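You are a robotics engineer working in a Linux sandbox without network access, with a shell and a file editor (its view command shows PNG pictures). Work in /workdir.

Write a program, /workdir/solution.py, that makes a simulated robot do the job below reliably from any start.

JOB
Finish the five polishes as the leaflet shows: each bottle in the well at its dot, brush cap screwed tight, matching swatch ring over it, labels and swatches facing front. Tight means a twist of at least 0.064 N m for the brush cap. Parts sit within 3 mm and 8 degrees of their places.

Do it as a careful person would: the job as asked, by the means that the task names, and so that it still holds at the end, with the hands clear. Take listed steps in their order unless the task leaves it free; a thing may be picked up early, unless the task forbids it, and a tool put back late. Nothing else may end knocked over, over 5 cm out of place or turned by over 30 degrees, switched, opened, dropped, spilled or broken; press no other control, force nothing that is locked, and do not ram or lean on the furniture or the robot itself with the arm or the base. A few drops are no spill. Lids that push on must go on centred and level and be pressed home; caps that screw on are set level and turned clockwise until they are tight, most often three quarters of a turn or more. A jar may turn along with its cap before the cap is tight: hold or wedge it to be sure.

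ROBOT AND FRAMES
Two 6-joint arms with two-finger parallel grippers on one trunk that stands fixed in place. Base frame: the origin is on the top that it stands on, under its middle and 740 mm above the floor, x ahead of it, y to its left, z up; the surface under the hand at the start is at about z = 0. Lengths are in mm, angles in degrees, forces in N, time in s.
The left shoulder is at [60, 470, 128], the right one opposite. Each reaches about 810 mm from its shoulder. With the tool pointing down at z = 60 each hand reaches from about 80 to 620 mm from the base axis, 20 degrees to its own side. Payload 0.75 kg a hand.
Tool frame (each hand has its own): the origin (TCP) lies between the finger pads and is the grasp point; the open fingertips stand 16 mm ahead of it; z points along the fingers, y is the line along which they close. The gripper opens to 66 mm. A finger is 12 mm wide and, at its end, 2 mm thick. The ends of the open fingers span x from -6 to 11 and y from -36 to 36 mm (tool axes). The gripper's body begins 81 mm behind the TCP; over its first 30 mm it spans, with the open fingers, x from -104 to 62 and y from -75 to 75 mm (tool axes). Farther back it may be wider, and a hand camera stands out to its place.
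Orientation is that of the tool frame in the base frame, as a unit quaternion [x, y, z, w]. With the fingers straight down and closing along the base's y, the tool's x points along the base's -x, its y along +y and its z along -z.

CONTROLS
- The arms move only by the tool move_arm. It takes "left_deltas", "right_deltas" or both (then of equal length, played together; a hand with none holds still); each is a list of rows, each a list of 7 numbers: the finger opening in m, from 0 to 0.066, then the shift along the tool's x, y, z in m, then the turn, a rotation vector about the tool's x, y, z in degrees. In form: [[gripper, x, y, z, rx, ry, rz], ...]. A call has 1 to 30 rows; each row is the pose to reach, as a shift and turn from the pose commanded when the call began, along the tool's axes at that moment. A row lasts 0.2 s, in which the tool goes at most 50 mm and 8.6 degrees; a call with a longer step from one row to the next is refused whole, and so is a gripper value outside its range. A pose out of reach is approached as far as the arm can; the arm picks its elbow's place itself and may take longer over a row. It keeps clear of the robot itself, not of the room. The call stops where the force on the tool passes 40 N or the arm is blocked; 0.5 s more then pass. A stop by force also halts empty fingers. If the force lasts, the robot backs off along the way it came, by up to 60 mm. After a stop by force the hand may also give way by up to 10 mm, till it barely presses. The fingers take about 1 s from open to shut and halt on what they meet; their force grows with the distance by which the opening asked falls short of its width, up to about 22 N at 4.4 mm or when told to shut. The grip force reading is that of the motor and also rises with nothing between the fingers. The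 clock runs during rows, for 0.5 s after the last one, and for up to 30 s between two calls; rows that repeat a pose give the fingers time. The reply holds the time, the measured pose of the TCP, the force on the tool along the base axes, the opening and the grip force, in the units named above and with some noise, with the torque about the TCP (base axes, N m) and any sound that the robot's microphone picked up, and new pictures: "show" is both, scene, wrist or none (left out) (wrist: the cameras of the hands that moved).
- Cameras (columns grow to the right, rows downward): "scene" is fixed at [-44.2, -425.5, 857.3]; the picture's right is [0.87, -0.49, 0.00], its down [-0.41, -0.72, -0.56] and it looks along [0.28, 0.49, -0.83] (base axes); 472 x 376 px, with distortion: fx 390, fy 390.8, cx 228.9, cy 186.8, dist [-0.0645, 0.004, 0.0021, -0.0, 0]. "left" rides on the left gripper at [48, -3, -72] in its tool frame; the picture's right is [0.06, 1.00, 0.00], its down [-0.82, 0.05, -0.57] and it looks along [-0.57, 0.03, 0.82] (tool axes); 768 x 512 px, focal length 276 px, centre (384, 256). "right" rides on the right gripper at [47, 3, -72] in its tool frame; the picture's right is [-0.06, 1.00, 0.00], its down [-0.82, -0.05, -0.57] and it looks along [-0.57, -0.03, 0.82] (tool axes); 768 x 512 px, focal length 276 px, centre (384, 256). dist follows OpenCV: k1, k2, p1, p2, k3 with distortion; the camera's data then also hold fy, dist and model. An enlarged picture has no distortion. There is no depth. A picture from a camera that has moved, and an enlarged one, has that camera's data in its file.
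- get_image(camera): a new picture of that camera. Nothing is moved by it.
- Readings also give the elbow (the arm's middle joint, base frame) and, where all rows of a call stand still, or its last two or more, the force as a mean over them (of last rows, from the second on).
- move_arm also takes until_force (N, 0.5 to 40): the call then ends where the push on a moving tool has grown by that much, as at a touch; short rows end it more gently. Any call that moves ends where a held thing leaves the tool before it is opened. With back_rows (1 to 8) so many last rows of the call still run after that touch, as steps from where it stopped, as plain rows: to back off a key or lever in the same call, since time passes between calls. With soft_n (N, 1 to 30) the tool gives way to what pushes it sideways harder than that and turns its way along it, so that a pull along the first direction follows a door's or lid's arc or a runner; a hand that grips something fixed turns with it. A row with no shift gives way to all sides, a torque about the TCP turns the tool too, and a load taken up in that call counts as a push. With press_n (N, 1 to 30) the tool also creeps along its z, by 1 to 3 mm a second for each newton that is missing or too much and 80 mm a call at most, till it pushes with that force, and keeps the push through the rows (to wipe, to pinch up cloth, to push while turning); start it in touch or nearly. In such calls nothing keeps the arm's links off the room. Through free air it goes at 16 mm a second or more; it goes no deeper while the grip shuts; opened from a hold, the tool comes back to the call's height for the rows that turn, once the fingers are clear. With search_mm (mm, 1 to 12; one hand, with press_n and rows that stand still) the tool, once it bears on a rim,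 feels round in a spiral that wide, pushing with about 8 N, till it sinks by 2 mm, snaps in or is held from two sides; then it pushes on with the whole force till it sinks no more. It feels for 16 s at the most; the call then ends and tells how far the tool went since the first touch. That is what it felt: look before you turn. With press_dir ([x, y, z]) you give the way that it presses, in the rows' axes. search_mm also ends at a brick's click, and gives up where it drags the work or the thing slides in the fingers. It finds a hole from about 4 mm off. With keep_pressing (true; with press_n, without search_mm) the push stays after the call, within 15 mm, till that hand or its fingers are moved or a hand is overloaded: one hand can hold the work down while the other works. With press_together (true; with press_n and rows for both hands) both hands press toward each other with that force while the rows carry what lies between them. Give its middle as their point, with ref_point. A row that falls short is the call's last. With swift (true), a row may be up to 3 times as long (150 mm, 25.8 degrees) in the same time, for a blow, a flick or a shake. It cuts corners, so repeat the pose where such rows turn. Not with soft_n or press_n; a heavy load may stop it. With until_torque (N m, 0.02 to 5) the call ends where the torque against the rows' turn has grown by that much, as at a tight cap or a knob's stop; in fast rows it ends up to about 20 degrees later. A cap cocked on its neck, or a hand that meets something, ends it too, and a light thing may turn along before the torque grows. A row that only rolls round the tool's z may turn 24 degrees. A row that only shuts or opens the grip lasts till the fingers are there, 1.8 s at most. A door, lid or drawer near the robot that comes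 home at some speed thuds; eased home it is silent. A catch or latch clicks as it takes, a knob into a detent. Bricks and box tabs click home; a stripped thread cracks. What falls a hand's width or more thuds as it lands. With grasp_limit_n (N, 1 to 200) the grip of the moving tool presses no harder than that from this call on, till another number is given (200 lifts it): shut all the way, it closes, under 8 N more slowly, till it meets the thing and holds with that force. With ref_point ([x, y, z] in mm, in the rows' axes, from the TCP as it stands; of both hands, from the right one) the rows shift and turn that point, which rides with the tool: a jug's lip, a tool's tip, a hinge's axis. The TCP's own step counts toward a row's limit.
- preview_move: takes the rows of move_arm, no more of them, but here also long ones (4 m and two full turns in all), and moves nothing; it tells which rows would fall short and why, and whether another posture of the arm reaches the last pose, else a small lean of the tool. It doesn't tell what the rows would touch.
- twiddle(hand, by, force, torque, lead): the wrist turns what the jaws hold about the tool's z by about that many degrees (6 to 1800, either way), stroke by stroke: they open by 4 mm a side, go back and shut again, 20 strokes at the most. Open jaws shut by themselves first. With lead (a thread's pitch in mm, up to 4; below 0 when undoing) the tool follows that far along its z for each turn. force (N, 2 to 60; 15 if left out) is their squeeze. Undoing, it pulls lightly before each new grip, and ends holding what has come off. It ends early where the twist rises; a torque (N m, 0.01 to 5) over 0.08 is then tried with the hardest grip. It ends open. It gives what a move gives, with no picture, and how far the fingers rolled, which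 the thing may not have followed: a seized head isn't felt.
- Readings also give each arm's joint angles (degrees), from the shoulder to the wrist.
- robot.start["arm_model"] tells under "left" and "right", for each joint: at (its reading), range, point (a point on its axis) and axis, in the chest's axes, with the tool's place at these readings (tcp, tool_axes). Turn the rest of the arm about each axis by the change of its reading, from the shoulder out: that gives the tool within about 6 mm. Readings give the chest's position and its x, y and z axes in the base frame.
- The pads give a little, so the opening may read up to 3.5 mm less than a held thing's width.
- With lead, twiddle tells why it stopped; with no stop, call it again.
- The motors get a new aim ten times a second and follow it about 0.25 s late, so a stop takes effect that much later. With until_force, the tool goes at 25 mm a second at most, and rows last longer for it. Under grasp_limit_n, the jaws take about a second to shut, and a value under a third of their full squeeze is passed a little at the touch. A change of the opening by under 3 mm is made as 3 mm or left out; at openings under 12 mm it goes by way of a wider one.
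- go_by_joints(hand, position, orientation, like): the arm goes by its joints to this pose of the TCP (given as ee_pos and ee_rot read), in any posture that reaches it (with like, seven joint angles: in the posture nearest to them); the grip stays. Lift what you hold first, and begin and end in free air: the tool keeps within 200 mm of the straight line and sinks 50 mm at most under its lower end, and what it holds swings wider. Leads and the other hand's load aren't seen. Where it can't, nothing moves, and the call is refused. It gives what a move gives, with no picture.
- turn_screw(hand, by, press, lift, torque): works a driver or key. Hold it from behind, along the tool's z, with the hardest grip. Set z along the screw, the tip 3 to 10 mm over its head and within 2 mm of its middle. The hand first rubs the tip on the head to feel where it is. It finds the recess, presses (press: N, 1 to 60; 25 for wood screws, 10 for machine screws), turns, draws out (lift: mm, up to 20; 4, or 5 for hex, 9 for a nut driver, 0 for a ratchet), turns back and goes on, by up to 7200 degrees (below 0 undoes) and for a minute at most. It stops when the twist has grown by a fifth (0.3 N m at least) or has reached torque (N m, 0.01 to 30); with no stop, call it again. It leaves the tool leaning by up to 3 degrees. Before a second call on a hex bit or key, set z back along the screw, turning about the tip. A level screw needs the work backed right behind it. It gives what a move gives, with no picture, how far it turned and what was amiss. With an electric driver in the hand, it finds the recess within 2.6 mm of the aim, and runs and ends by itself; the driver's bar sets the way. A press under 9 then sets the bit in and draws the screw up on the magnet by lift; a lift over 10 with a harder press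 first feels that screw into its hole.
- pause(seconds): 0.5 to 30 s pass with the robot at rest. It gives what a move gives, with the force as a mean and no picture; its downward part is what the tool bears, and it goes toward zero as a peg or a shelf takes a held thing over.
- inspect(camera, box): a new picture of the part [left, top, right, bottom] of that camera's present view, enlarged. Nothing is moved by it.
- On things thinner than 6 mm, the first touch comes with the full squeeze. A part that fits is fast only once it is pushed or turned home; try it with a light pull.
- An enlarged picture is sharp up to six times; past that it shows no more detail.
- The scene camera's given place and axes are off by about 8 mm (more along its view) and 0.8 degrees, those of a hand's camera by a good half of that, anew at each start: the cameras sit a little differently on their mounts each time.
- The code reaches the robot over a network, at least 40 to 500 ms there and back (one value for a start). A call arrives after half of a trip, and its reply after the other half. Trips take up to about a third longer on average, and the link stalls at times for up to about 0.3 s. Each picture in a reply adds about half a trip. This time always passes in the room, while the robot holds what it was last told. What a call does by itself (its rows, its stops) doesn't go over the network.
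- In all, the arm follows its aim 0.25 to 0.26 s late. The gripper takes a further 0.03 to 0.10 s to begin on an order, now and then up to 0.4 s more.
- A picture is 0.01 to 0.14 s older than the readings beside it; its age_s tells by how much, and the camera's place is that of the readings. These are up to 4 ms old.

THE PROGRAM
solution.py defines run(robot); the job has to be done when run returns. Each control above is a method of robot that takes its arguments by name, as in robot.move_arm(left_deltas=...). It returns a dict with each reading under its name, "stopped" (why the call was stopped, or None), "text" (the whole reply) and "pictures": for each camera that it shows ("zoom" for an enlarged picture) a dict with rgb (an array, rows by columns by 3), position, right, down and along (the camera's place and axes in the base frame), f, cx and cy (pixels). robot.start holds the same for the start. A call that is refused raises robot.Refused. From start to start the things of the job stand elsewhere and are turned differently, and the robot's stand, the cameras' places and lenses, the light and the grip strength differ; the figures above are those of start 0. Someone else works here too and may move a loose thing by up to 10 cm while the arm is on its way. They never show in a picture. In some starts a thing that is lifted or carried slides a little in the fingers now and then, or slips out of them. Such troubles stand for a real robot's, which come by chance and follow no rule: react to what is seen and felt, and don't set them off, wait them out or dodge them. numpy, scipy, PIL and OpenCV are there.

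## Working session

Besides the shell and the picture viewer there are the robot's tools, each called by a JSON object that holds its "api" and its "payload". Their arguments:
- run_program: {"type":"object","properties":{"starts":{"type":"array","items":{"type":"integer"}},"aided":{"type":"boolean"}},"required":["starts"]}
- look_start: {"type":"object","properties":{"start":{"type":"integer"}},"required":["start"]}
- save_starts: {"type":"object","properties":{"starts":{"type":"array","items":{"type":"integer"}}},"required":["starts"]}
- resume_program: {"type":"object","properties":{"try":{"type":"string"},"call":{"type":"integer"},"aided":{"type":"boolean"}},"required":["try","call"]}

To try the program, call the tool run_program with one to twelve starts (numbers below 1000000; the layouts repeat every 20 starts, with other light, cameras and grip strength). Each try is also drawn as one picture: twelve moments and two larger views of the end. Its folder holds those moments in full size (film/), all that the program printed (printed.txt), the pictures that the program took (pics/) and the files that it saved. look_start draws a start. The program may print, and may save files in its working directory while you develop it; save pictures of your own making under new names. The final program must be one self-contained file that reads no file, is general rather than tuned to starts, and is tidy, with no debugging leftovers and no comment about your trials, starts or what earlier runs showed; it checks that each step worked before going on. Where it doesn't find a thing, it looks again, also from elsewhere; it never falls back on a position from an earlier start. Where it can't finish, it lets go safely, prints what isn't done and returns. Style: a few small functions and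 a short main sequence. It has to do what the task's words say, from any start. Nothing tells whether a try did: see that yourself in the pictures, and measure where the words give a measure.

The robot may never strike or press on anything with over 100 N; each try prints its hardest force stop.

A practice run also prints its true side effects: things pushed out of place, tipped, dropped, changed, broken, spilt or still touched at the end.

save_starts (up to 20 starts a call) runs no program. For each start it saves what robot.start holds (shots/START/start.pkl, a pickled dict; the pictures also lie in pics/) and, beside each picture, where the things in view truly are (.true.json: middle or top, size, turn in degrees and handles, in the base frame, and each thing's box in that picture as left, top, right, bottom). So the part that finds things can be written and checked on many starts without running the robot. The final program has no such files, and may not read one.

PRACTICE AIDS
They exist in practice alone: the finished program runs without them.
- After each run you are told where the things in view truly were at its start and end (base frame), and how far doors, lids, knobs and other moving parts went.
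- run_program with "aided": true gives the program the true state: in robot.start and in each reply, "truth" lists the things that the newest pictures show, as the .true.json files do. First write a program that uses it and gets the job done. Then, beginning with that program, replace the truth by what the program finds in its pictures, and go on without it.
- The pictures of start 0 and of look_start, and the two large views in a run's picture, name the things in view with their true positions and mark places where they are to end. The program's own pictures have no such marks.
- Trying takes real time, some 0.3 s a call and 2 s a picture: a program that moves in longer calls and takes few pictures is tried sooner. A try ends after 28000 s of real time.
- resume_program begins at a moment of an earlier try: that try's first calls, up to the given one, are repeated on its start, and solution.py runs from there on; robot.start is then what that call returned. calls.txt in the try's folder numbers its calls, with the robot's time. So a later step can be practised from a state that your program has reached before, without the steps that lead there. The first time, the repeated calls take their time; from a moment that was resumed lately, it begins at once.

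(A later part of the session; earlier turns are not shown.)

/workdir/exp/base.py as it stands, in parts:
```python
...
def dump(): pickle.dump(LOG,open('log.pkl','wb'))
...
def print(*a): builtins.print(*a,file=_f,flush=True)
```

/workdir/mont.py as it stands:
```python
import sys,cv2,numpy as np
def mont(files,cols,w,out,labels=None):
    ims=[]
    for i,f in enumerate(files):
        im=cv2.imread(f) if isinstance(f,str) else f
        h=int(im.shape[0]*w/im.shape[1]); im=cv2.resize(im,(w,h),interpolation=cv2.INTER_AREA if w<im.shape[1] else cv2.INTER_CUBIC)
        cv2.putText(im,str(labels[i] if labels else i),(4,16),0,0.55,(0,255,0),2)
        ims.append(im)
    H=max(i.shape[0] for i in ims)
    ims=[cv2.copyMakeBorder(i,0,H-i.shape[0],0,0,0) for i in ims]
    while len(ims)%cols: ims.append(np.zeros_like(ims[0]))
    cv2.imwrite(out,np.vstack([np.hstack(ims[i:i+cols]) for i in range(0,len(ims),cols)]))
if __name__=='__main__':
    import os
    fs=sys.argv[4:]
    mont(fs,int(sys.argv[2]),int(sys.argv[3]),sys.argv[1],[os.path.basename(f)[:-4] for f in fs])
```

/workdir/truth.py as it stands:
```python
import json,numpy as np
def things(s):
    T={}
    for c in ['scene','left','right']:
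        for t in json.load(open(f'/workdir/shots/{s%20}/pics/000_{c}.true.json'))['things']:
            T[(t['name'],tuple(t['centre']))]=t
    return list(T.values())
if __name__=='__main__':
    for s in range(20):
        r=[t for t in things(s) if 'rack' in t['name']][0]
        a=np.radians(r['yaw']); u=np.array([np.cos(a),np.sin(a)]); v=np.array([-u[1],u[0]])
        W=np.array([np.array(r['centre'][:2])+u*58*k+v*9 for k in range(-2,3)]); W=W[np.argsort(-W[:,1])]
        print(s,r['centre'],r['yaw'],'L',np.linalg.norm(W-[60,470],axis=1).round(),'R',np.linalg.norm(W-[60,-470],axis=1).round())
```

{"api": "run_program", "payload": {"starts": [1,4,12,17], "aided": true}}

```text
start 1: the program ran to its end; ended at 87 s after 55 calls; force stops 0; side effects: none; picture: runs/008_start1/film.png
truly, at the start (base frame, mm): house color rack middle [311.0, 48.0, 11.0], turned -93.0 degrees; house polish bottle middle [266.0, 421.0, 30.0], turned -87.0 degrees; house polish bottle middle [260.0, 353.0, 30.0], turned -101.0 degrees; house polish bottle middle [251.0, 267.0, 30.0], turned -139.0 degrees; house polish bottle middle [335.0, 384.0, 30.0], turned -98.0 degrees; house polish bottle middle [349.0, 311.0, 30.0], turned -162.0 degrees; swatch ring middle [243.0, -164.0, 19.0], turned -90.0 degrees; swatch ring middle [243.0, -210.0, 19.0], turned -90.0 degrees; swatch ring middle [243.0, -256.0, 19.0], turned -90.0 degrees; swatch ring middle [243.0, -302.0, 19.0], turned -90.0 degrees; swatch ring middle [244.0, -362.0, 19.0], turned 77.0 degrees; brush cap middle [312.0, -165.0, 41.0], turned -90.0 degrees; brush cap middle [312.0, -211.0, 41.0], turned -90.0 degrees; brush cap middle [312.0, -257.0, 41.0], turned -90.0 degrees; brush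 cap middle [285.0, -310.0, 15.0], turned 86.0 degrees; brush cap middle [312.0, -349.0, 41.0], turned -90.0 degrees
truly, at the end (base frame, mm): house color rack middle [311.0, 48.0, 11.0], turned -93.0 degrees; house polish bottle middle [266.0, 421.0, 30.0], turned -87.0 degrees; house polish bottle middle [260.0, 353.0, 30.0], turned -101.0 degrees; house polish bottle middle [251.0, 267.0, 30.0], turned -139.0 degrees; house polish bottle middle [335.0, 384.0, 30.0], turned -98.0 degrees; house polish bottle middle [349.0, 311.0, 30.0], turned -162.0 degrees; swatch ring middle [243.0, -164.0, 19.0], turned -90.0 degrees; swatch ring middle [243.0, -210.0, 19.0], turned -90.0 degrees; swatch ring middle [243.0, -256.0, 19.0], turned -90.0 degrees; swatch ring middle [243.0, -302.0, 19.0], turned -90.0 degrees; swatch ring middle [244.0, -362.0, 19.0], turned 77.0 degrees; brush cap middle [312.0, -165.0, 41.0], turned -90.0 degrees; brush cap middle [312.0, -211.0, 41.0], turned -90.0 degrees; brush cap middle [312.0, -257.0, 41.0], turned -90.0 degrees; brush cap middle [285.0, -310.0, 15.0], turned 86.0 degrees; brush cap middle [312.0, -349.0, 41.0], turned -90.0 degrees

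start 4: the program ran to its end; ended at 95 s after 55 calls; force stops 0; side effects: none; picture: runs/008_start4/film.png
truly, at the start (base frame, mm): house color rack middle [226.0, 19.0, 11.0], turned 87.0 degrees; house polish bottle middle [219.0, 402.0, 30.0], turned -91.0 degrees; house polish bottle middle [212.0, 316.0, 30.0], turned -74.0 degrees; house polish bottle middle [203.0, 267.0, 30.0], turned -94.0 degrees; house polish bottle middle [285.0, 361.0, 30.0], turned -102.0 degrees; house polish bottle middle [276.0, 257.0, 30.0], turned 17.0 degrees; swatch ring middle [218.0, -215.0, 19.0], turned -92.0 degrees; swatch ring middle [217.0, -261.0, 19.0], turned -92.0 degrees; swatch ring middle [215.0, -307.0, 19.0], turned -92.0 degrees; swatch ring middle [214.0, -353.0, 19.0], turned -92.0 degrees; swatch ring middle [212.0, -399.0, 19.0], turned -92.0 degrees; brush cap middle [287.0, -217.0, 41.0], turned -92.0 degrees; brush cap middle [286.0, -263.0, 41.0], turned -92.0 degrees; brush cap middle [284.0, -309.0, 41.0], turned -92.0 degrees; brush cap middle [256.0, -358.0, 15.0], turned -100.0 degrees; brush cap middle [281.0, -401.0, 41.0], turned -92.0 degrees
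truly, at the end (base frame, mm): house color rack middle [226.0, 19.0, 11.0], turned 87.0 degrees; house polish bottle middle [219.0, 402.0, 30.0], turned -91.0 degrees; house polish bottle middle [212.0, 316.0, 30.0], turned -74.0 degrees; house polish bottle middle [203.0, 267.0, 30.0], turned -94.0 degrees; house polish bottle middle [285.0, 361.0, 30.0], turned -102.0 degrees; house polish bottle middle [276.0, 257.0, 30.0], turned 17.0 degrees; swatch ring middle [218.0, -215.0, 19.0], turned -92.0 degrees; swatch ring middle [217.0, -261.0, 19.0], turned -92.0 degrees; swatch ring middle [215.0, -307.0, 19.0], turned -92.0 degrees; swatch ring middle [214.0, -353.0, 19.0], turned -92.0 degrees; swatch ring middle [212.0, -399.0, 19.0], turned -92.0 degrees; brush cap middle [287.0, -217.0, 41.0], turned -92.0 degrees; brush cap middle [286.0, -263.0, 41.0], turned -92.0 degrees; brush cap middle [284.0, -309.0, 41.0], turned -92.0 degrees; brush cap middle [256.0, -358.0, 15.0], turned -100.0 degrees; brush cap middle [281.0, -401.0, 41.0], turned -92.0 degrees

start 12: the program ran to its end; ended at 93 s after 55 calls; force stops 0; side effects: none; picture: runs/008_start12/film.png
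truly, at the start (base frame, mm): house color rack middle [328.0, -14.0, 11.0], turned -82.0 degrees; house polish bottle middle [340.0, 394.0, 30.0], turned -91.0 degrees; house polish bottle middle [329.0, 327.0, 30.0], turned -105.0 degrees; house polish bottle middle [324.0, 259.0, 30.0], turned -94.0 degrees; house polish bottle middle [406.0, 352.0, 30.0], turned -102.0 degrees; house polish bottle middle [396.0, 282.0, 30.0], turned -88.0 degrees; swatch ring middle [311.0, -218.0, 19.0], turned -90.0 degrees; swatch ring middle [311.0, -264.0, 19.0], turned -90.0 degrees; swatch ring middle [311.0, -310.0, 19.0], turned -90.0 degrees; swatch ring middle [311.0, -356.0, 19.0], turned -90.0 degrees; swatch ring middle [311.0, -402.0, 19.0], turned -90.0 degrees; brush cap middle [352.0, -229.0, 15.0], turned 87.0 degrees; brush cap middle [380.0, -264.0, 41.0], turned -90.0 degrees; brush cap middle [380.0, -310.0, 41.0], turned -90.0 degrees; brush cap middle [380.0, -356.0, 41.0], turned -90.0 degrees; brush cap middle [380.0, -402.0, 41.0], turned -90.0 degrees
truly, at the end (base frame, mm): house color rack middle [328.0, -14.0, 11.0], turned -82.0 degrees; house polish bottle middle [340.0, 394.0, 30.0], turned -91.0 degrees; house polish bottle middle [329.0, 327.0, 30.0], turned -105.0 degrees; house polish bottle middle [324.0, 259.0, 30.0], turned -94.0 degrees; house polish bottle middle [406.0, 352.0, 30.0], turned -102.0 degrees; house polish bottle middle [396.0, 282.0, 30.0], turned -88.0 degrees; swatch ring middle [311.0, -218.0, 19.0], turned -90.0 degrees; swatch ring middle [311.0, -264.0, 19.0], turned -90.0 degrees; swatch ring middle [311.0, -310.0, 19.0], turned -90.0 degrees; swatch ring middle [311.0, -356.0, 19.0], turned -90.0 degrees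; swatch ring middle [311.0, -402.0, 19.0], turned -90.0 degrees; brush cap middle [352.0, -229.0, 15.0], turned 87.0 degrees; brush cap middle [380.0, -264.0, 41.0], turned -90.0 degrees; brush cap middle [380.0, -310.0, 41.0], turned -90.0 degrees; brush cap middle [380.0, -356.0, 41.0], turned -90.0 degrees; brush cap middle [380.0, -402.0, 41.0], turned -90.0 degrees

start 17: the program ran to its end; ended at 91 s after 55 calls; force stops 0; side effects: none; picture: runs/008_start17/film.png
truly, at the start (base frame, mm): house color rack middle [352.0, -22.0, 11.0], turned -91.0 degrees; house polish bottle middle [306.0, 329.0, 30.0], turned -82.0 degrees; house polish bottle middle [307.0, 253.0, 30.0], turned 7.0 degrees; house polish bottle middle [311.0, 193.0, 30.0], turned -85.0 degrees; house polish bottle middle [377.0, 298.0, 30.0], turned -93.0 degrees; house polish bottle middle [379.0, 227.0, 30.0], turned -79.0 degrees; swatch ring middle [331.0, -257.0, 19.0], turned -93.0 degrees; swatch ring middle [329.0, -303.0, 19.0], turned -93.0 degrees; swatch ring middle [326.0, -349.0, 19.0], turned -93.0 degrees; swatch ring middle [324.0, -395.0, 19.0], turned -93.0 degrees; swatch ring middle [319.0, -456.0, 19.0], turned 104.0 degrees; brush cap middle [400.0, -261.0, 41.0], turned -93.0 degrees; brush cap middle [398.0, -307.0, 41.0], turned -93.0 degrees; brush cap middle [395.0, -353.0, 41.0], turned -93.0 degrees; brush cap middle [419.0, -403.0, 15.0], turned -97.0 degrees; brush cap middle [390.0, -445.0, 41.0], turned -93.0 degrees
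truly, at the end (base frame, mm): house color rack middle [352.0, -22.0, 11.0], turned -91.0 degrees; house polish bottle middle [306.0, 329.0, 30.0], turned -82.0 degrees; house polish bottle middle [307.0, 253.0, 30.0], turned 7.0 degrees; house polish bottle middle [377.0, 298.0, 30.0], turned -93.0 degrees; house polish bottle middle [379.0, 227.0, 30.0], turned -79.0 degrees; swatch ring middle [331.0, -257.0, 19.0], turned -93.0 degrees; swatch ring middle [329.0, -303.0, 19.0], turned -93.0 degrees; swatch ring middle [326.0, -349.0, 19.0], turned -93.0 degrees; swatch ring middle [324.0, -395.0, 19.0], turned -93.0 degrees; swatch ring middle [319.0, -456.0, 19.0], turned 104.0 degrees; brush cap middle [400.0, -261.0, 41.0], turned -93.0 degrees; brush cap middle [398.0, -307.0, 41.0], turned -93.0 degrees; brush cap middle [395.0, -353.0, 41.0], turned -93.0 degrees; brush cap middle [419.0, -403.0, 15.0], turned -97.0 degrees; brush cap middle [390.0, -445.0, 41.0], turned -93.0 degrees; bottle board middle [343.0, 262.0, 3.0], turned -88.0 degrees
```

```bash
cd /workdir; ls -ld --time-style=full-iso runs/008*; python3 mont.py view/a.png 5 400 $(ls runs/008_start12/pics/*.png | grep -v 000_)
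```

```text
drwxr-xr-x 4 agent agent 4096 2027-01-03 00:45:32.307930180 +0000 runs/008_start1
drwxr-xr-x 4 agent agent 4096 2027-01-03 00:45:40.123929829 +0000 runs/008_start12
drwxr-xr-x 4 agent agent 4096 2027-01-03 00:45:39.799929844 +0000 runs/008_start17
drwxr-xr-x 4 agent agent 4096 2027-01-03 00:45:43.339929685 +0000 runs/008_start4
```

View /workdir/view/a.png

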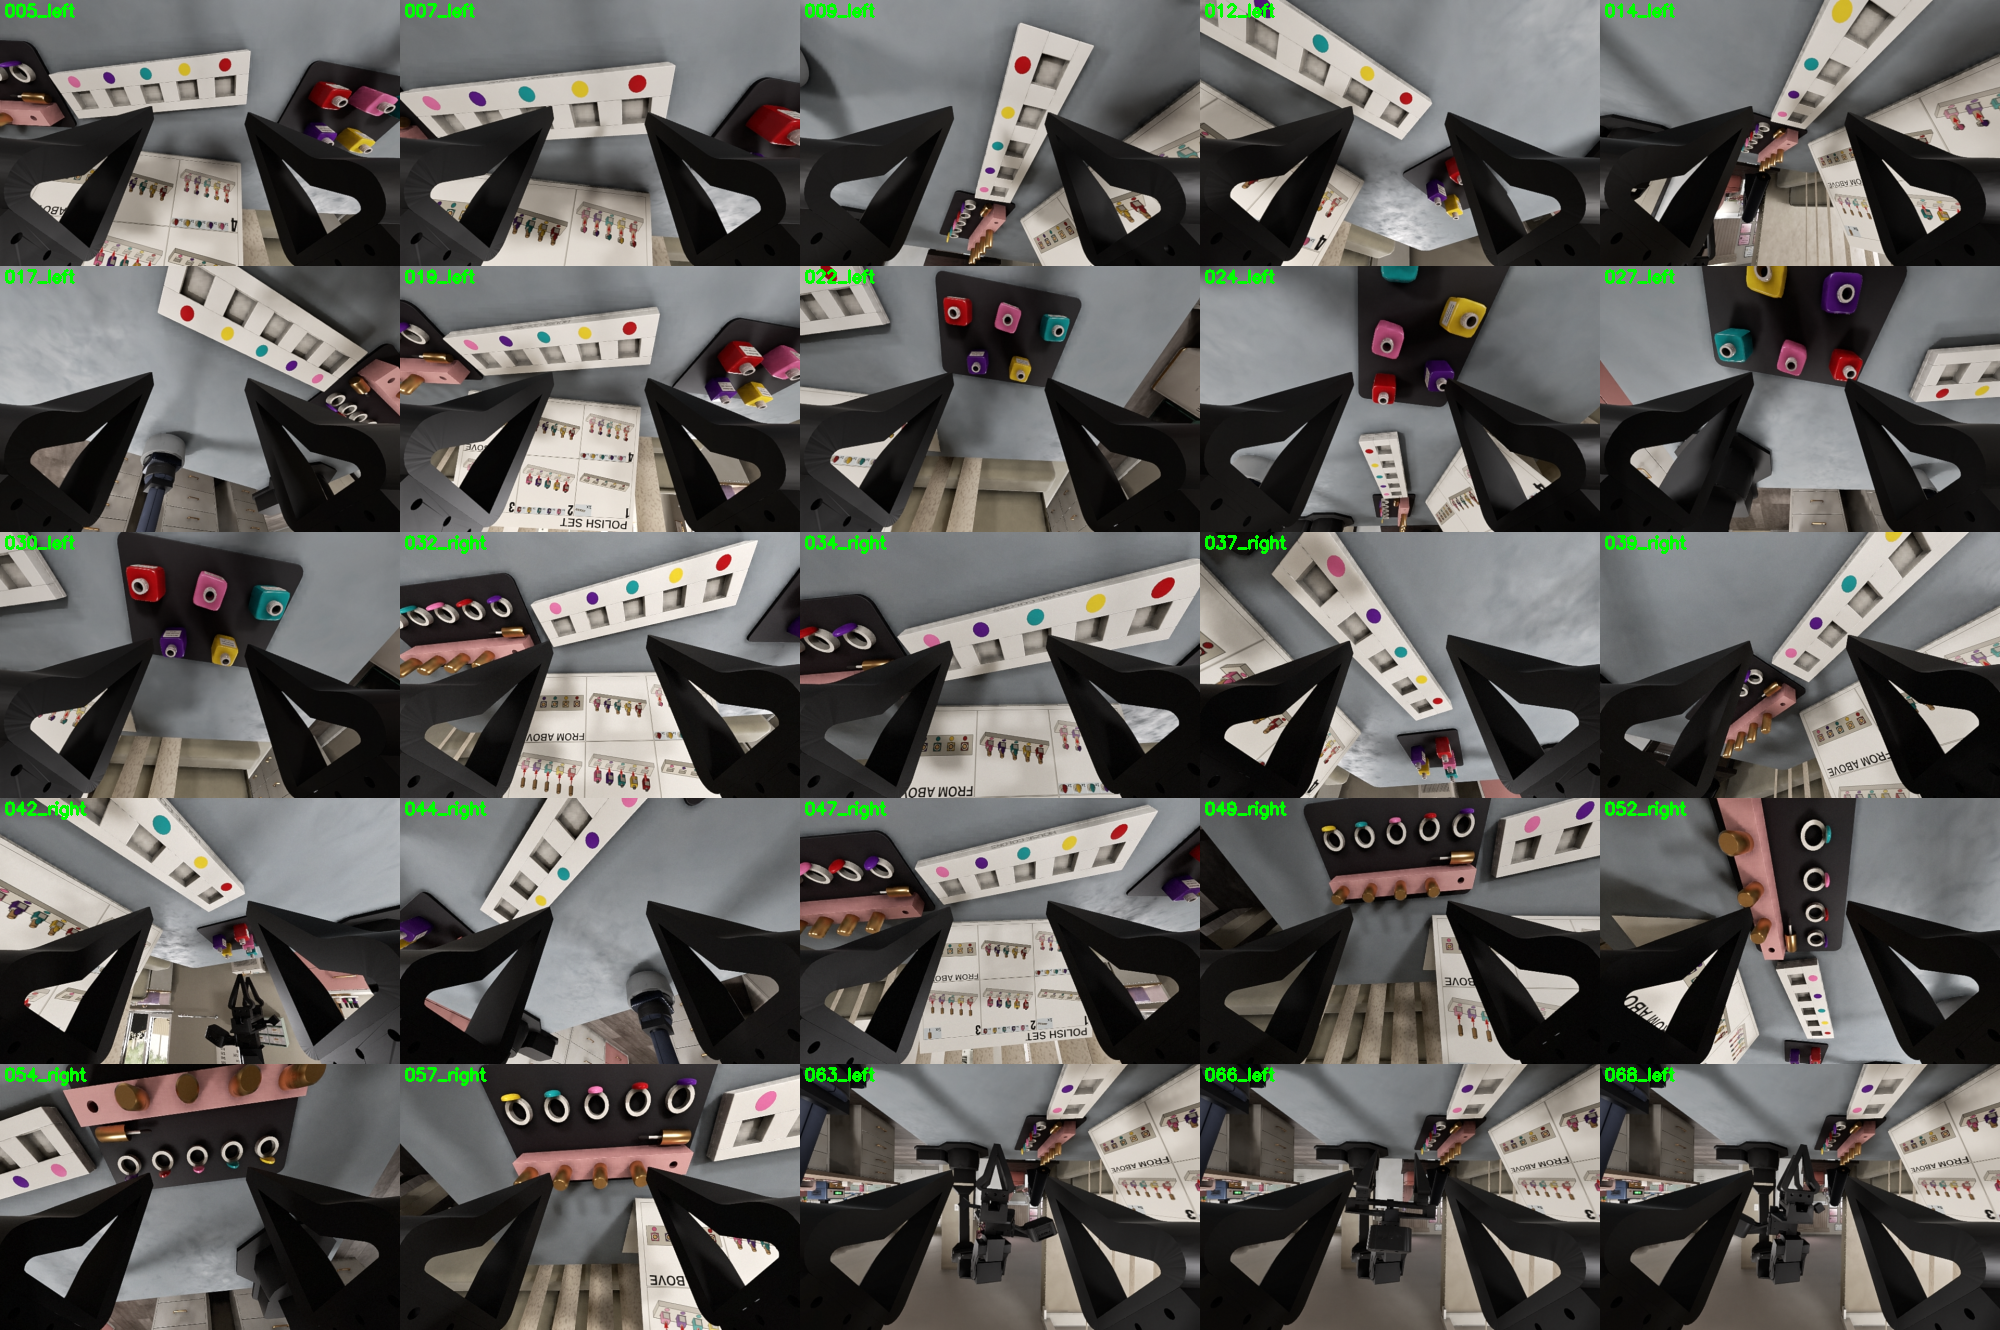

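```bash
cd /workdir; python3 -c "
import cv2,numpy as np
ims=[]
for n in ['063','066','068']:
    im=cv2.imread(f'runs/008_start12/pics/{n}_left.png')[120:440,260:520]
    im=(255*(im/255.)**0.6).astype(np.uint8)
    ims.append(cv2.resize(im[::-1,::-1],None,fx=2.5,fy=2.5,interpolation=cv2.INTER_CUBIC))
cv2.imwrite('view/a.png',np.hstack(ims))
"; cat runs/008_start12/pics/063_left.json; tail -5 runs/008_start12/log.txt
```

```text
{"position": [198.9, 151.5, 200.1], "right": [0.9985, 0.0214, -0.0501], "down": [0.0503, -0.0086, 0.9987], "along": [0.021, -0.9998, -0.0097], "f": 275.5, "cx": 384.0, "cy": 256.0, "age_s": 0.037}right go [ 200 -110  130] err [ 2.4  0.2 -0.4] [-0.23 -0.11  0.  ] F [-4.2 -9.6 -3.7] q [68.5  8.   0.  98.9 -0.1 73.2 68.6] None t 80.8
left go [200 130 160] err [3.8 3.8 1.3] [ 0.32 -0.32  0.89] F [-3.5  9.6 -3.3] q [ 67.    2.7   0.   99.7  -0.4  77.9 -22.1] None t 83.9
left go [200  70 200] err [ 1.2 -4.8 -3.4] [ 0.86 -0.24 -1.16] F [ 6.4 -9.4  1.2] q [ 59.4  -9.8   0.  123.4  58.3  29.8 -74.7] None t 85.9
right go [ 200 -110  130] err [-0.5  0.7  0.2] [-0.32  0.   -0.65] F [-0.6 -1.  -0.9] q [ 68.9   8.    0.   98.8  -0.1  73.5 -20.6] None t 89.3
right go [ 200 -110  130] err [0.3 2.2 0.3] [ 0.1  -0.12  0.37] F [ 0.8  3.1 -2.3] q [  68.9    8.     0.    98.8   -0.1   73.  -101.5] None t 92.4
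```

View /workdir/view/a.png

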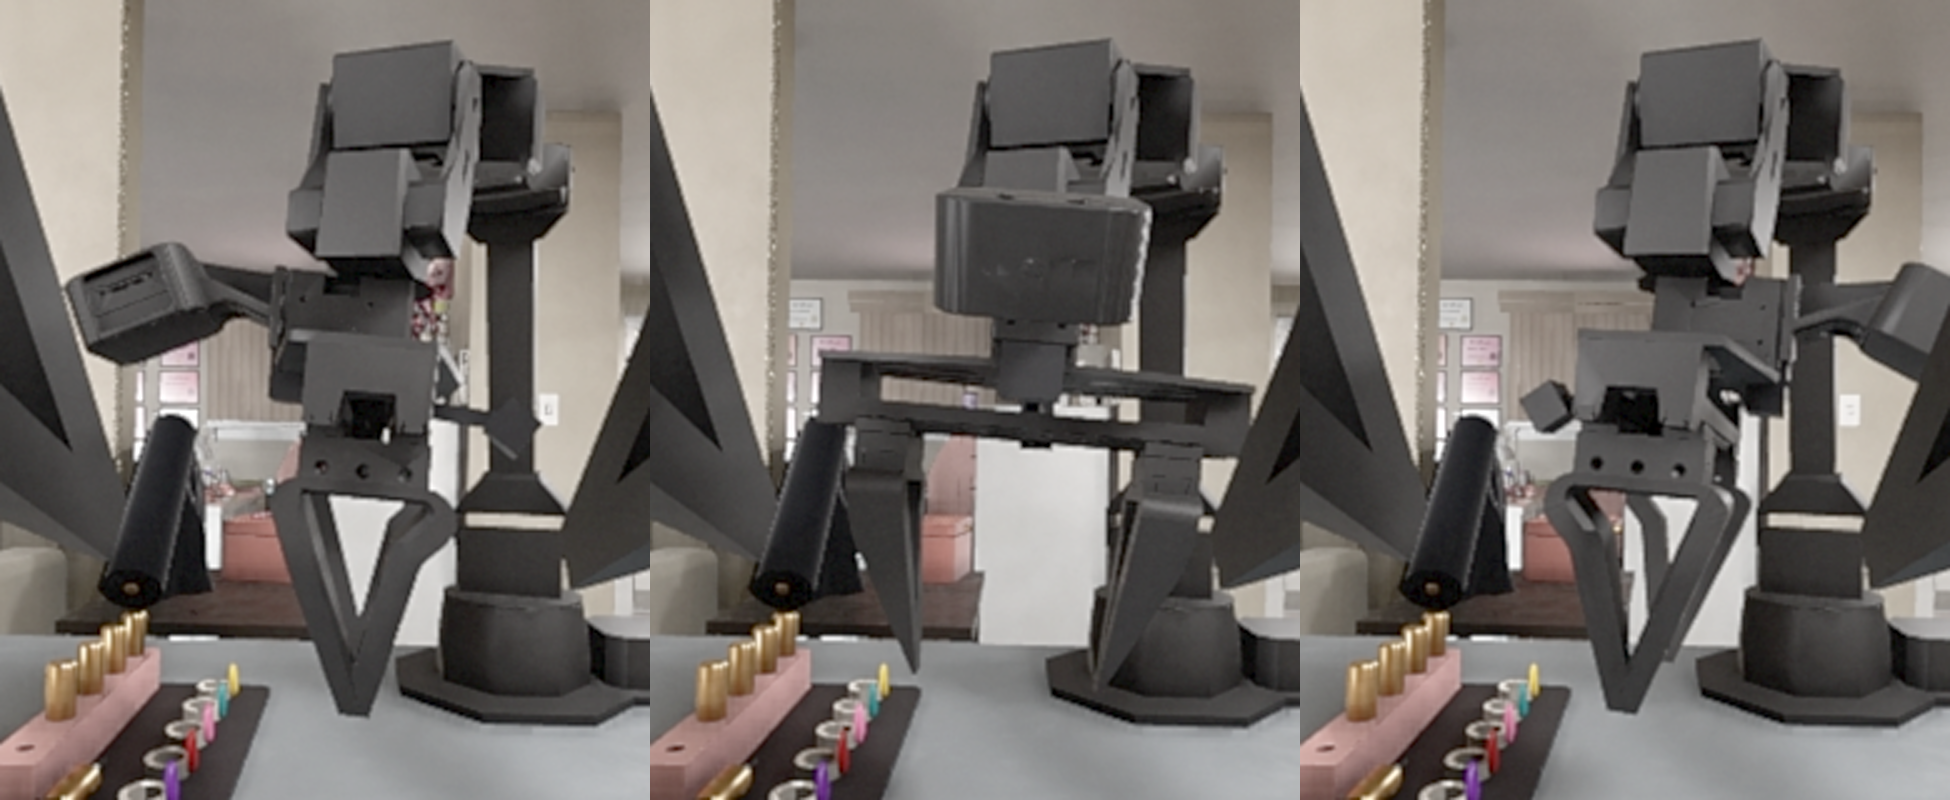

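```bash
cd /workdir; cat > ofit.py <<'E'
"""offline measuring tools"""
import numpy as np, cv2, pickle, glob
from scipy.spatial.transform import Rotation as Rot
from scipy.optimize import least_squares
from scipy.ndimage import map_coordinates
np.set_printoptions(precision=2,suppress=True,linewidth=170)
def Rz(a): return Rot.from_euler('z',a,degrees=True).as_matrix()
def rv(R): return Rot.from_matrix(R).as_rotvec(degrees=True)
def vr(v): return Rot.from_rotvec(v,degrees=True).as_matrix()
def campose(pc): return Rot.from_matrix(np.array([pc['right'],pc['down'],pc['along']]).T).as_matrix(),np.array(pc['position'],float)
def proj(pc,R,t,P):
    c=(P-t)@R; return c[:,:2]/c[:,2:]*pc['f']+[pc['cx'],pc['cy']]
def edges(img,uv,n,reach):
    s=np.arange(-reach,reach+.01,.5); X=uv[:,None]+s[None,:,None]*n[:,None]
    v=cv2.remap(img,X[...,0].astype('f4'),X[...,1].astype('f4'),cv2.INTER_LINEAR)
    g=np.linalg.norm(v[:,2:]-v[:,:-2],axis=2); k=np.clip(g.argmax(1),1,g.shape[1]-2); i=np.arange(len(k))
    a,b,c=g[i,k-1],g[i,k],g[i,k+1]; d=np.clip((a-c)/(2*(a-2*b+c)-1e-9),-1,1)
    ok=(b>6)&(uv>reach).all(1)&(uv<np.array(img.shape[1::-1])-reach-1).all(1)&(v.max(2).min(1)>60)
    return s[k+1]+d*.5,ok
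def seg(a,b,n,m=.1): t=np.linspace(m,1-m,n)[:,None]; a,b=np.array(a,float),np.array(b,float); return np.c_[a+(b-a)*t,np.tile((b-a)/np.linalg.norm(b-a),(n,1))]
def circ(c,r,n):
    a=np.arange(n)*2*np.pi/n; z=0*a; return np.c_[c[0]+r*np.cos(a),c[1]+r*np.sin(a),c[2]+z,-np.sin(a),np.cos(a),z]
def rect(x0,x1,y0,y1,z,nx,ny): return np.vstack([seg([x0,y0,z],[x1,y0,z],nx),seg([x1,y0,z],[x1,y1,z],ny),seg([x1,y1,z],[x0,y1,z],nx),seg([x0,y1,z],[x0,y0,z],ny)])
HUES=dict(red=0,yellow=50,teal=178,purple=272,pink=328)
def blobs(rgb):
    hsv=cv2.cvtColor(rgb.astype('f4')/255,cv2.COLOR_RGB2HSV); out=[]
    for k,(n,h) in enumerate(HUES.items()):
        m=(np.abs((hsv[...,0]-h+180)%360-180)<14)&(hsv[...,1]>.3)&(hsv[...,2]>.15)
        c,l,st,ce=cv2.connectedComponentsWithStats(m.astype('u1'))
        out+=[(k,ce[i],st[i,4]) for i in range(1,c) if st[i,4]>40]
    return out
E
cat > m_rack.py <<'E'
from ofit import *
from truth import things
G0=dict(pitch=58,dy=-22,dr=8.5,wx=16,wy0=-6,wy1=26,W=38.5)
def model(g):
    L=[circ([k*g['pitch'],g['dy'],21],g['dr'],24) for k in range(-2,3)]
    L+=[rect(k*g['pitch']-g['wx'],k*g['pitch']+g['wx'],g['wy0'],g['wy1'],21,6,6) for k in range(-2,3)]
    return np.vstack(L+[rect(-150,150,-g['W'],g['W'],21,30,8)])
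V=[]
for d,s in [('004_start2',2),('007_start5',5),('008_start1',1),('008_start4',4),('008_start12',12),('008_start17',17)]:
    rk=[t for t in things(s) if 'rack' in t['name']][0]; Q=Rz(rk['yaw']); o=np.r_[rk['centre'][:2],0]
    for i,e in enumerate(pickle.load(open(f'runs/{d}/log.pkl','rb'))):
        pc=e['pic']
        if e['box']: continue
        R,t=campose(pc); R,t=Q.T@R,Q.T@(t-o)
        D=np.array([[k*58,-22,21] for k in range(-2,3)],float)
        if ((D-t)@R)[:,2].min()<20 or abs(t[0])>160: continue
        uv=proj(pc,R,t,D); B=blobs(pc['rgb']); M=[]
        for k in range(5):
            c=[b for b in B if b[0]==k and np.linalg.norm(b[1]-uv[k])<45 and b[1].min()>12]
            if c: M.append((k,min(c,key=lambda b:np.linalg.norm(b[1]-uv[k]))[1]))
        if len(M)<3: continue
        f=lambda x: np.r_[(proj(pc,vr(x[:3])@R,t+x[3:],D[[m[0] for m in M]])-[m[1] for m in M]).ravel(),x[:3]/4,x[3:]/8]
        x=least_squares(f,np.zeros(6),loss='soft_l1').x
        V.append(dict(e=e,run=d,i=i,Q=Q,o=o,R=vr(x[:3])@R,t=t+x[3:],img=cv2.GaussianBlur(pc['rgb'].astype('f4'),(0,0),.7)))
print(len(V))
g=dict(G0); keys=list(g)
for it,reach in enumerate([10,7,5,4,3,2,2,2,2]):
    H=np.zeros((len(keys),)*2); b=np.zeros(len(keys)); M=model(g); dM=[(model({**g,k:g[k]+.01})-M)[:,:3]*100 for k in keys]
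    for v in V:
        pc=v['e']['pic']
        for sub in range(2):
            P=lambda X,x=np.zeros(6): proj(pc,vr(x[:3])@v['R'],v['t']+x[3:],X)
            uv=P(M[:,:3]); T=P(M[:,:3]+M[:,3:]*.1)-uv; n=np.c_[T[:,1],-T[:,0]]; n/=np.linalg.norm(n,axis=1)[:,None]
            d,ok=edges(v['img'],uv,n,reach)
            Jp=np.array([((P(M[:,:3],e*.01)-uv)*n).sum(1)*100 for e in np.eye(6)]).T; Jg=np.array([((P(M[:,:3]+m*.01)-uv)*n).sum(1)*100 for m in dM]).T
            x=np.zeros(6)
            for _ in range(5):
                w=ok/(1+((d-Jp@x)/(reach/5))**2)**2; A=(Jp.T*w)@Jp+np.eye(6)*1e-3; x=np.linalg.solve(A,(Jp.T*w)@d)
            v['R']=vr(x[:3])@v['R']; v['t']=v['t']+x[3:]; v['rms']=np.sqrt((w*(d-Jp@x)**2).sum()/w.sum()); v['n']=w.sum(); v['info']=A
        C=(Jg.T*w)@Jp; H+=(Jg.T*w)@Jg-C@np.linalg.solve(A,C.T); b+=(Jg.T*w)@(d-Jp@x)
    dg=np.linalg.solve(H+np.eye(len(keys))*1,b)
    for k,z in zip(keys,dg): g[k]+=z
    print({k:round(float(z),2) for k,z in g.items()})
ims=[]
for v in V:
    pc=v['e']['pic']; R,t=campose(pc); Rt=v['Q']@v['R']; tt=v['Q']@v['t']+v['o']
    print(v['run'],v['i'],v['e']['side'][0],'n %3d rms %.2f'%(v['n'],v['rms']),'dt',tt-t,'dR world',rv(Rt@R.T),'cam',rv(R.T@Rt),'q',v['e']['q'][[0,1,3,4,5,6]])
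    im=pc['rgb'][...,::-1].copy()
    for u in proj(pc,v['R'],v['t'],model(g)[:,:3]): cv2.circle(im,tuple(int(a*8) for a in u),8,(0,200,0),-1,cv2.LINE_AA,3)
    ims.append(im); v['Rt'],v['tt']=Rt,tt; del v['img']
pickle.dump(V,open('rackviews.pkl','wb'))
from mont import mont
mont(ims[:1]+ims[1::11],2,768,'view/a.png')
E
python3 m_rack.py
```

```text
57
{'pitch': 58.04, 'dy': -23.14, 'dr': 8.67, 'wx': 15.89, 'wy0': -7.76, 'wy1': 23.72, 'W': 39.86}
{'pitch': 58.04, 'dy': -23.18, 'dr': 8.69, 'wx': 15.89, 'wy0': -7.92, 'wy1': 23.59, 'W': 40.0}
{'pitch': 58.04, 'dy': -23.14, 'dr': 8.69, 'wx': 15.89, 'wy0': -7.91, 'wy1': 23.62, 'W': 40.02}
{'pitch': 58.04, 'dy': -23.13, 'dr': 8.69, 'wx': 15.89, 'wy0': -7.9, 'wy1': 23.63, 'W': 40.02}
{'pitch': 58.04, 'dy': -23.13, 'dr': 8.69, 'wx': 15.89, 'wy0': -7.92, 'wy1': 23.62, 'W': 40.02}
{'pitch': 58.04, 'dy': -23.11, 'dr': 8.68, 'wx': 15.89, 'wy0': -7.9, 'wy1': 23.63, 'W': 40.04}
{'pitch': 58.04, 'dy': -23.09, 'dr': 8.68, 'wx': 15.89, 'wy0': -7.88, 'wy1': 23.65, 'W': 40.05}
{'pitch': 58.04, 'dy': -23.07, 'dr': 8.68, 'wx': 15.89, 'wy0': -7.86, 'wy1': 23.67, 'W': 40.07}
{'pitch': 58.03, 'dy': -23.05, 'dr': 8.68, 'wx': 15.89, 'wy0': -7.84, 'wy1': 23.69, 'W': 40.09}
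004_start2 0 r n 166 rms 0.15 dt [-2.31 -1.53  3.24] dR world [ 0.77 -1.82 -0.31] cam [-1.77  0.54  0.76] q [55.5 28.6 53.9 -0.2 97.2 55.5]
004_start2 1 r n 128 rms 0.20 dt [-2.15 -1.56  3.12] dR world [ 0.75 -1.87 -0.1 ] cam [-1.83  0.65  0.57] q [55.3 29.3 71.1  0.3 79.8 55.1]
004_start2 3 r n  87 rms 0.22 dt [-1.76 -1.73  2.74] dR world [ 0.77 -1.94 -0.04] cam [-1.89  0.7   0.54] q [55.4 31.5 76.6 -0.2 71.6 55.5]
008_start1 0 l n 164 rms 0.17 dt [  0.9    4.1  -13.24] dR world [-1.03 -0.44 -1.22] cam [-0.38 -1.57  0.38] q [59.1 16.5 79.1 -0.4 84.2 58.9]
008_start1 1 l n 136 rms 0.18 dt [  2.38   3.56 -12.99] dR world [-0.98 -0.27 -0.99] cam [-0.21 -1.39  0.23] q [60.  19.9 88.3 -0.4 71.5 59.8]
008_start1 2 l n 143 rms 0.17 dt [  2.52  -2.11 -14.34] dR world [-1.23 -0.6  -1.01] cam [-1.37 -0.52  0.88] q [62.3 17.8 88.1  0.1 75.8 -7.1]
008_start1 3 l n 141 rms 0.17 dt [ -0.92   5.17 -12.05] dR world [-1.12  0.18 -1.13] cam [ 0.9  -1.22  0.52] q [ 61.1  12.6  91.7   0.1  75.3 100.2]
008_start1 4 l n 107 rms 0.16 dt [  5.64  -5.44 -11.11] dR world [-0.99 -1.05 -0.76] cam [-1.39 -0.52  0.68] q [66.8 11.6 97.6 -4.5 46.3  9.7]
008_start1 5 l n 114 rms 0.16 dt [ -3.37  -5.48 -13.44] dR world [-1.64 -0.26 -1.14] cam [-0.72  0.58  1.79] q [ 63.1  13.   87.    0.3  78.8 -86.7]
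008_start1 6 l n 191 rms 0.16 dt [  5.25   3.9  -11.95] dR world [-0.47  0.1  -1.21] cam [ 0.14 -1.26  0.31] q [ 72.4   9.8  94.7 -20.4  70.3  77.6]
008_start1 11 r n 148 rms 0.18 dt [ 5.52 -4.09  2.54] dR world [-1.1   0.92 -3.19] cam [ 0.87 -2.79  1.93] q [60.2 20.1 73.9 -0.5 86.  60.2]
008_start1 12 r n 102 rms 0.17 dt [ 5.99 -3.3   2.43] dR world [-1.15  0.86 -3.34] cam [ 0.76 -2.92  2.02] q [60.9 23.3 83.  -0.2 73.4 61.1]
008_start1 15 r n 148 rms 0.18 dt [ 5.12 -1.98  3.13] dR world [-0.35  2.14 -3.24] cam [ 1.4  -2.05  3.01] q [67.8 14.7 92.9 -5.  48.1 10.9]
008_start1 16 r n 113 rms 0.16 dt [ 0.23 -4.99  1.07] dR world [-0.84  1.5  -3.32] cam [-0.74 -0.67  3.6 ] q [ 64.2  16.3  82.5   0.   80.5 -85.5]
008_start1 17 r n 189 rms 0.14 dt [ 6.7  -3.78  2.35] dR world [-0.38  0.46 -3.81] cam [ 0.37 -3.35  1.88] q [ 72.8  13.   90.4 -19.8  71.5  77.7]
008_start4 0 l n 164 rms 0.17 dt [ 10.09   3.78 -12.19] dR world [ 1.91 -1.34  0.13] cam [-1.44  1.57  0.95] q [70.6 13.7 83.  -0.6 83.9 70.4]
008_start4 1 l n 100 rms 0.21 dt [  8.27   3.43 -11.95] dR world [ 1.92 -1.25 -0.38] cam [-1.36  1.28  1.38] q [71.2 16.9 93.9 -0.1 68.7 71.1]
008_start4 2 l n 175 rms 0.17 dt [ 7.83 -1.37 -9.97] dR world [ 1.75 -1.06 -0.23] cam [1.17 1.27 1.13] q [73.9 14.4 93.1  0.  74.3  4.4]
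008_start4 3 l n 126 rms 0.17 dt [  8.24   5.81 -12.56] dR world [ 2.11 -1.3  -0.13] cam [-2.39  0.45  0.5 ] q [ 73.    9.5  95.7   0.2  74.  112.4]
008_start4 4 l n 113 rms 0.17 dt [ 9.72 -5.12 -7.36] dR world [ 1.23 -0.9  -0.25] cam [0.54 0.5  1.36] q [ 79.3   9.6  99.5 -11.   47.5  25. ]
008_start4 5 l n 125 rms 0.16 dt [ 4.42 -1.04 -9.04] dR world [ 1.89 -0.37 -0.15] cam [ 1.36 -1.2  -0.66] q [ 74.9  11.1  90.7   0.3  77.6 -74.9]
008_start4 6 l n 178 rms 0.18 dt [14.79  2.85 -7.08] dR world [ 0.9  -1.81  0.06] cam [-1.85  0.49  0.64] q [ 84.6  10.1  94.2 -20.6  74.9  89.3]
008_start4 11 r n 170 rms 0.16 dt [ 1.47 -2.19 -6.91] dR world [-1.98 -1.44  1.12] cam [-1.58 -0.92 -1.97] q [69.9 13.5 85.4 -0.2 82.4 69.9]
008_start4 12 r n 118 rms 0.18 dt [ 1.18 -2.51 -6.5 ] dR world [-1.93 -1.41  1.46] cam [-1.5  -0.65 -2.28] q [71.1 16.5 93.3  0.  69.5 71. ]
008_start4 13 r n 144 rms 0.20 dt [ 6.15 -1.33 -4.4 ] dR world [-1.58 -0.92  1.48] cam [ 1.07 -0.43 -2.05] q [73.9 14.9 92.5 -0.1 74.6  4.3]
008_start4 14 r n 129 rms 0.17 dt [ 0.42 -0.94 -7.44] dR world [-2.01 -1.31  1.37] cam [-2.31  0.31 -1.48] q [ 73.3   9.7  95.4   0.2  74.  112.5]
008_start4 15 r n 150 rms 0.16 dt [ 5.31  0.2  -5.72] dR world [-1.48 -1.66  1.23] cam [ 0.36 -0.03 -2.52] q [ 79.2   9.8  99.9 -11.1  47.2  25.5]
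008_start4 16 r n 155 rms 0.15 dt [ 5.88  2.75 -3.82] dR world [-1.57 -0.84  1.25] cam [ 1.56  1.41 -0.55] q [ 74.9  11.   90.2   0.   78.3 -74.6]
008_start4 17 r n 193 rms 0.17 dt [ 4.35 -1.36 -5.51] dR world [-1.61 -1.86  0.94] cam [-1.91 -0.08 -1.81] q [ 84.6   9.7  94.9 -20.5  74.1  89.3]
008_start12 0 l n 160 rms 0.17 dt [-9.99  0.18 -0.22] dR world [-1.82 -1.84 -1.87] cam [-1.73 -2.66  0.43] q [58.3 22.  70.9  0.3 87.4 58.3]
008_start12 1 l n 151 rms 0.16 dt [-8.47  0.74 -0.29] dR world [-1.85 -1.82 -1.75] cam [-1.69 -2.61  0.32] q [59.  24.5 81.3  0.3 73.9 59. ]
008_start12 2 l n 179 rms 0.16 dt [-3.32  2.81 -1.05] dR world [-2.02 -0.95 -1.77] cam [-2.23 -0.91  1.52] q [61.3 22.4 80.9 -0.1 78.9 -8.4]
008_start12 3 l n 156 rms 0.16 dt [-9.51 -2.44  1.24] dR world [-1.52 -1.65 -1.87] cam [-0.17 -2.9   0.26] q [60.4 17.5 84.7  0.2 77.4 99.4]
008_start12 4 l n 140 rms 0.17 dt [-4.42  3.33 -2.73] dR world [-1.73 -1.8  -1.91] cam [-2.39 -1.45  1.44] q [65.6 15.4 91.7 -3.8 47.7  8. ]
008_start12 5 l n 134 rms 0.17 dt [-0.75 -3.96  0.66] dR world [-1.15 -0.82 -1.86] cam [0.02 0.07 2.33] q [ 62.2  17.7  80.    0.1  81.7 -87.2]
008_start12 6 l n 190 rms 0.16 dt [-10.53   0.93  -2.38] dR world [-1.14 -1.3  -2.47] cam [-1.18 -2.74  0.45] q [ 70.7  13.8  89.5 -19.8  70.5  75.6]
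008_start12 11 r n 225 rms 0.14 dt [-7.61 10.78 -1.25] dR world [ 0.61 -5.22 -2.77] cam [-5.17 -0.86  2.8 ] q [57.9 21.8 70.5 -0.2 87.8 57.9]
008_start12 12 r n 155 rms 0.17 dt [-8.75 11.27 -1.66] dR world [ 0.87 -5.29 -1.74] cam [-5.23 -0.04  2.09] q [59.4 24.9 80.9 -0.2 73.9 59.5]
008_start12 13 r n 192 rms 0.16 dt [-8.45  8.43  0.8 ] dR world [ 0.93 -4.5  -1.91] cam [-2.66 -4.18 -0.49] q [61.2 22.  81.3 -0.1 78.  -8.5]
008_start12 14 r n 147 rms 0.16 dt [-7.15 11.72 -0.85] dR world [ 0.4  -5.63 -2.08] cam [-3.86  2.18  4.05] q [60.4 16.8 85.8  0.1 77.1 99.7]
008_start12 15 r n 140 rms 0.14 dt [-10.61   9.49   2.54] dR world [ 2.26 -2.86 -0.92] cam [-3.48 -1.29 -0.56] q [65.5 15.7 91.1 -3.6 48.6  7.9]
008_start12 16 r n 131 rms 0.14 dt [-5.72  6.25  6.26] dR world [ 0.38 -3.95 -2.31] cam [ 3.13 -3.35  0.39] q [ 62.5  17.6  80.6   0.2  80.6 -87.2]
008_start12 17 r n 210 rms 0.15 dt [-9.58 12.93  1.6 ] dR world [ 3.05 -5.   -0.93] cam [-4.89  1.16  3.16] q [ 70.5  14.1  88.7 -19.7  71.3  75. ]
008_start17 0 l n 159 rms 0.20 dt [-3.65  2.    8.14] dR world [ 0.06  1.38 -1.4 ] cam [ 1.36 -0.71  1.23] q [56.7 25.3 66.6 -0.4 88.6 56.4]
008_start17 1 l n 148 rms 0.19 dt [-3.06  1.63  8.23] dR world [ 0.05  1.32 -1.14] cam [ 1.31 -0.55  1.01] q [56.7 27.  76.8 -0.4 75.8 57.2]
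008_start17 2 l n 171 rms 0.19 dt [-0.98  6.96  7.75] dR world [ 0.13  0.79 -1.06] cam [ 0.44 -1.15  0.5 ] q [ 58.4  24.5  77.3   0.   79.5 -11.4]
008_start17 3 l n 108 rms 0.18 dt [-1.63 -1.44  8.1 ] dR world [-0.28  1.56 -1.21] cam [1.33 0.01 1.49] q [57.8 19.6 82.   0.3 78.5 97.1]
008_start17 4 l n 143 rms 0.19 dt [-3.44  9.49  2.83] dR world [ 0.46 -0.25 -0.64] cam [ 0.27 -0.31  0.71] q [62.8 17.3 88.8 -2.  49.4  3.9]
008_start17 5 l n 116 rms 0.21 dt [4.11 6.8  6.01] dR world [-0.66  0.17 -1.21] cam [-0.54 -0.32  1.24] q [ 59.5  20.2  76.3   0.3  82.1 -90.1]
008_start17 6 l n 171 rms 0.19 dt [-6.1   2.16  4.2 ] dR world [ 0.95  1.15 -0.63] cam [1.1  0.07 1.18] q [ 67.8  15.8  86.3 -19.5  71.5  72.7]
008_start17 11 r n 179 rms 0.15 dt [-3.13  2.11 -1.29] dR world [-0.12 -1.8  -1.14] cam [-1.81 -0.66  0.93] q [56.  24.6 66.7 -0.1 88.6 56. ]
008_start17 12 r n 148 rms 0.18 dt [-2.28  2.18 -1.35] dR world [-0.17 -1.75 -0.92] cam [-1.77 -0.58  0.7 ] q [56.6 27.1 76.9 -0.4 75.4 56.8]
008_start17 13 r n 179 rms 0.15 dt [-1.29  0.91 -0.5 ] dR world [ 0.24 -1.89 -0.89] cam [-0.99 -1.85 -0.17] q [ 58.6  25.2  77.    0.1  79.6 -11.2]
008_start17 14 r n 155 rms 0.16 dt [-2.48  3.02 -1.22] dR world [-0.25 -1.59 -0.98] cam [-1.34  0.17  1.32] q [57.6 19.6 81.4  0.2 79.  96.7]
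008_start17 15 r n 125 rms 0.15 dt [-1.48  1.18 -0.01] dR world [ 0.68 -1.16 -0.74] cam [-1.23 -0.92 -0.15] q [62.9 17.3 89.  -2.3 48.9  4.4]
008_start17 16 r n 144 rms 0.15 dt [0.21 1.25 0.49] dR world [ 0.77 -1.42 -1.06] cam [ 0.77 -1.77  0.03] q [ 59.6  20.4  76.    0.4  82.7 -90. ]
008_start17 17 r n 202 rms 0.15 dt [-2.4   2.41 -0.99] dR world [ 0.68 -1.66 -0.64] cam [-1.64 -0.07  0.97] q [ 67.7  15.4  87.  -19.8  70.6  72.6]
```

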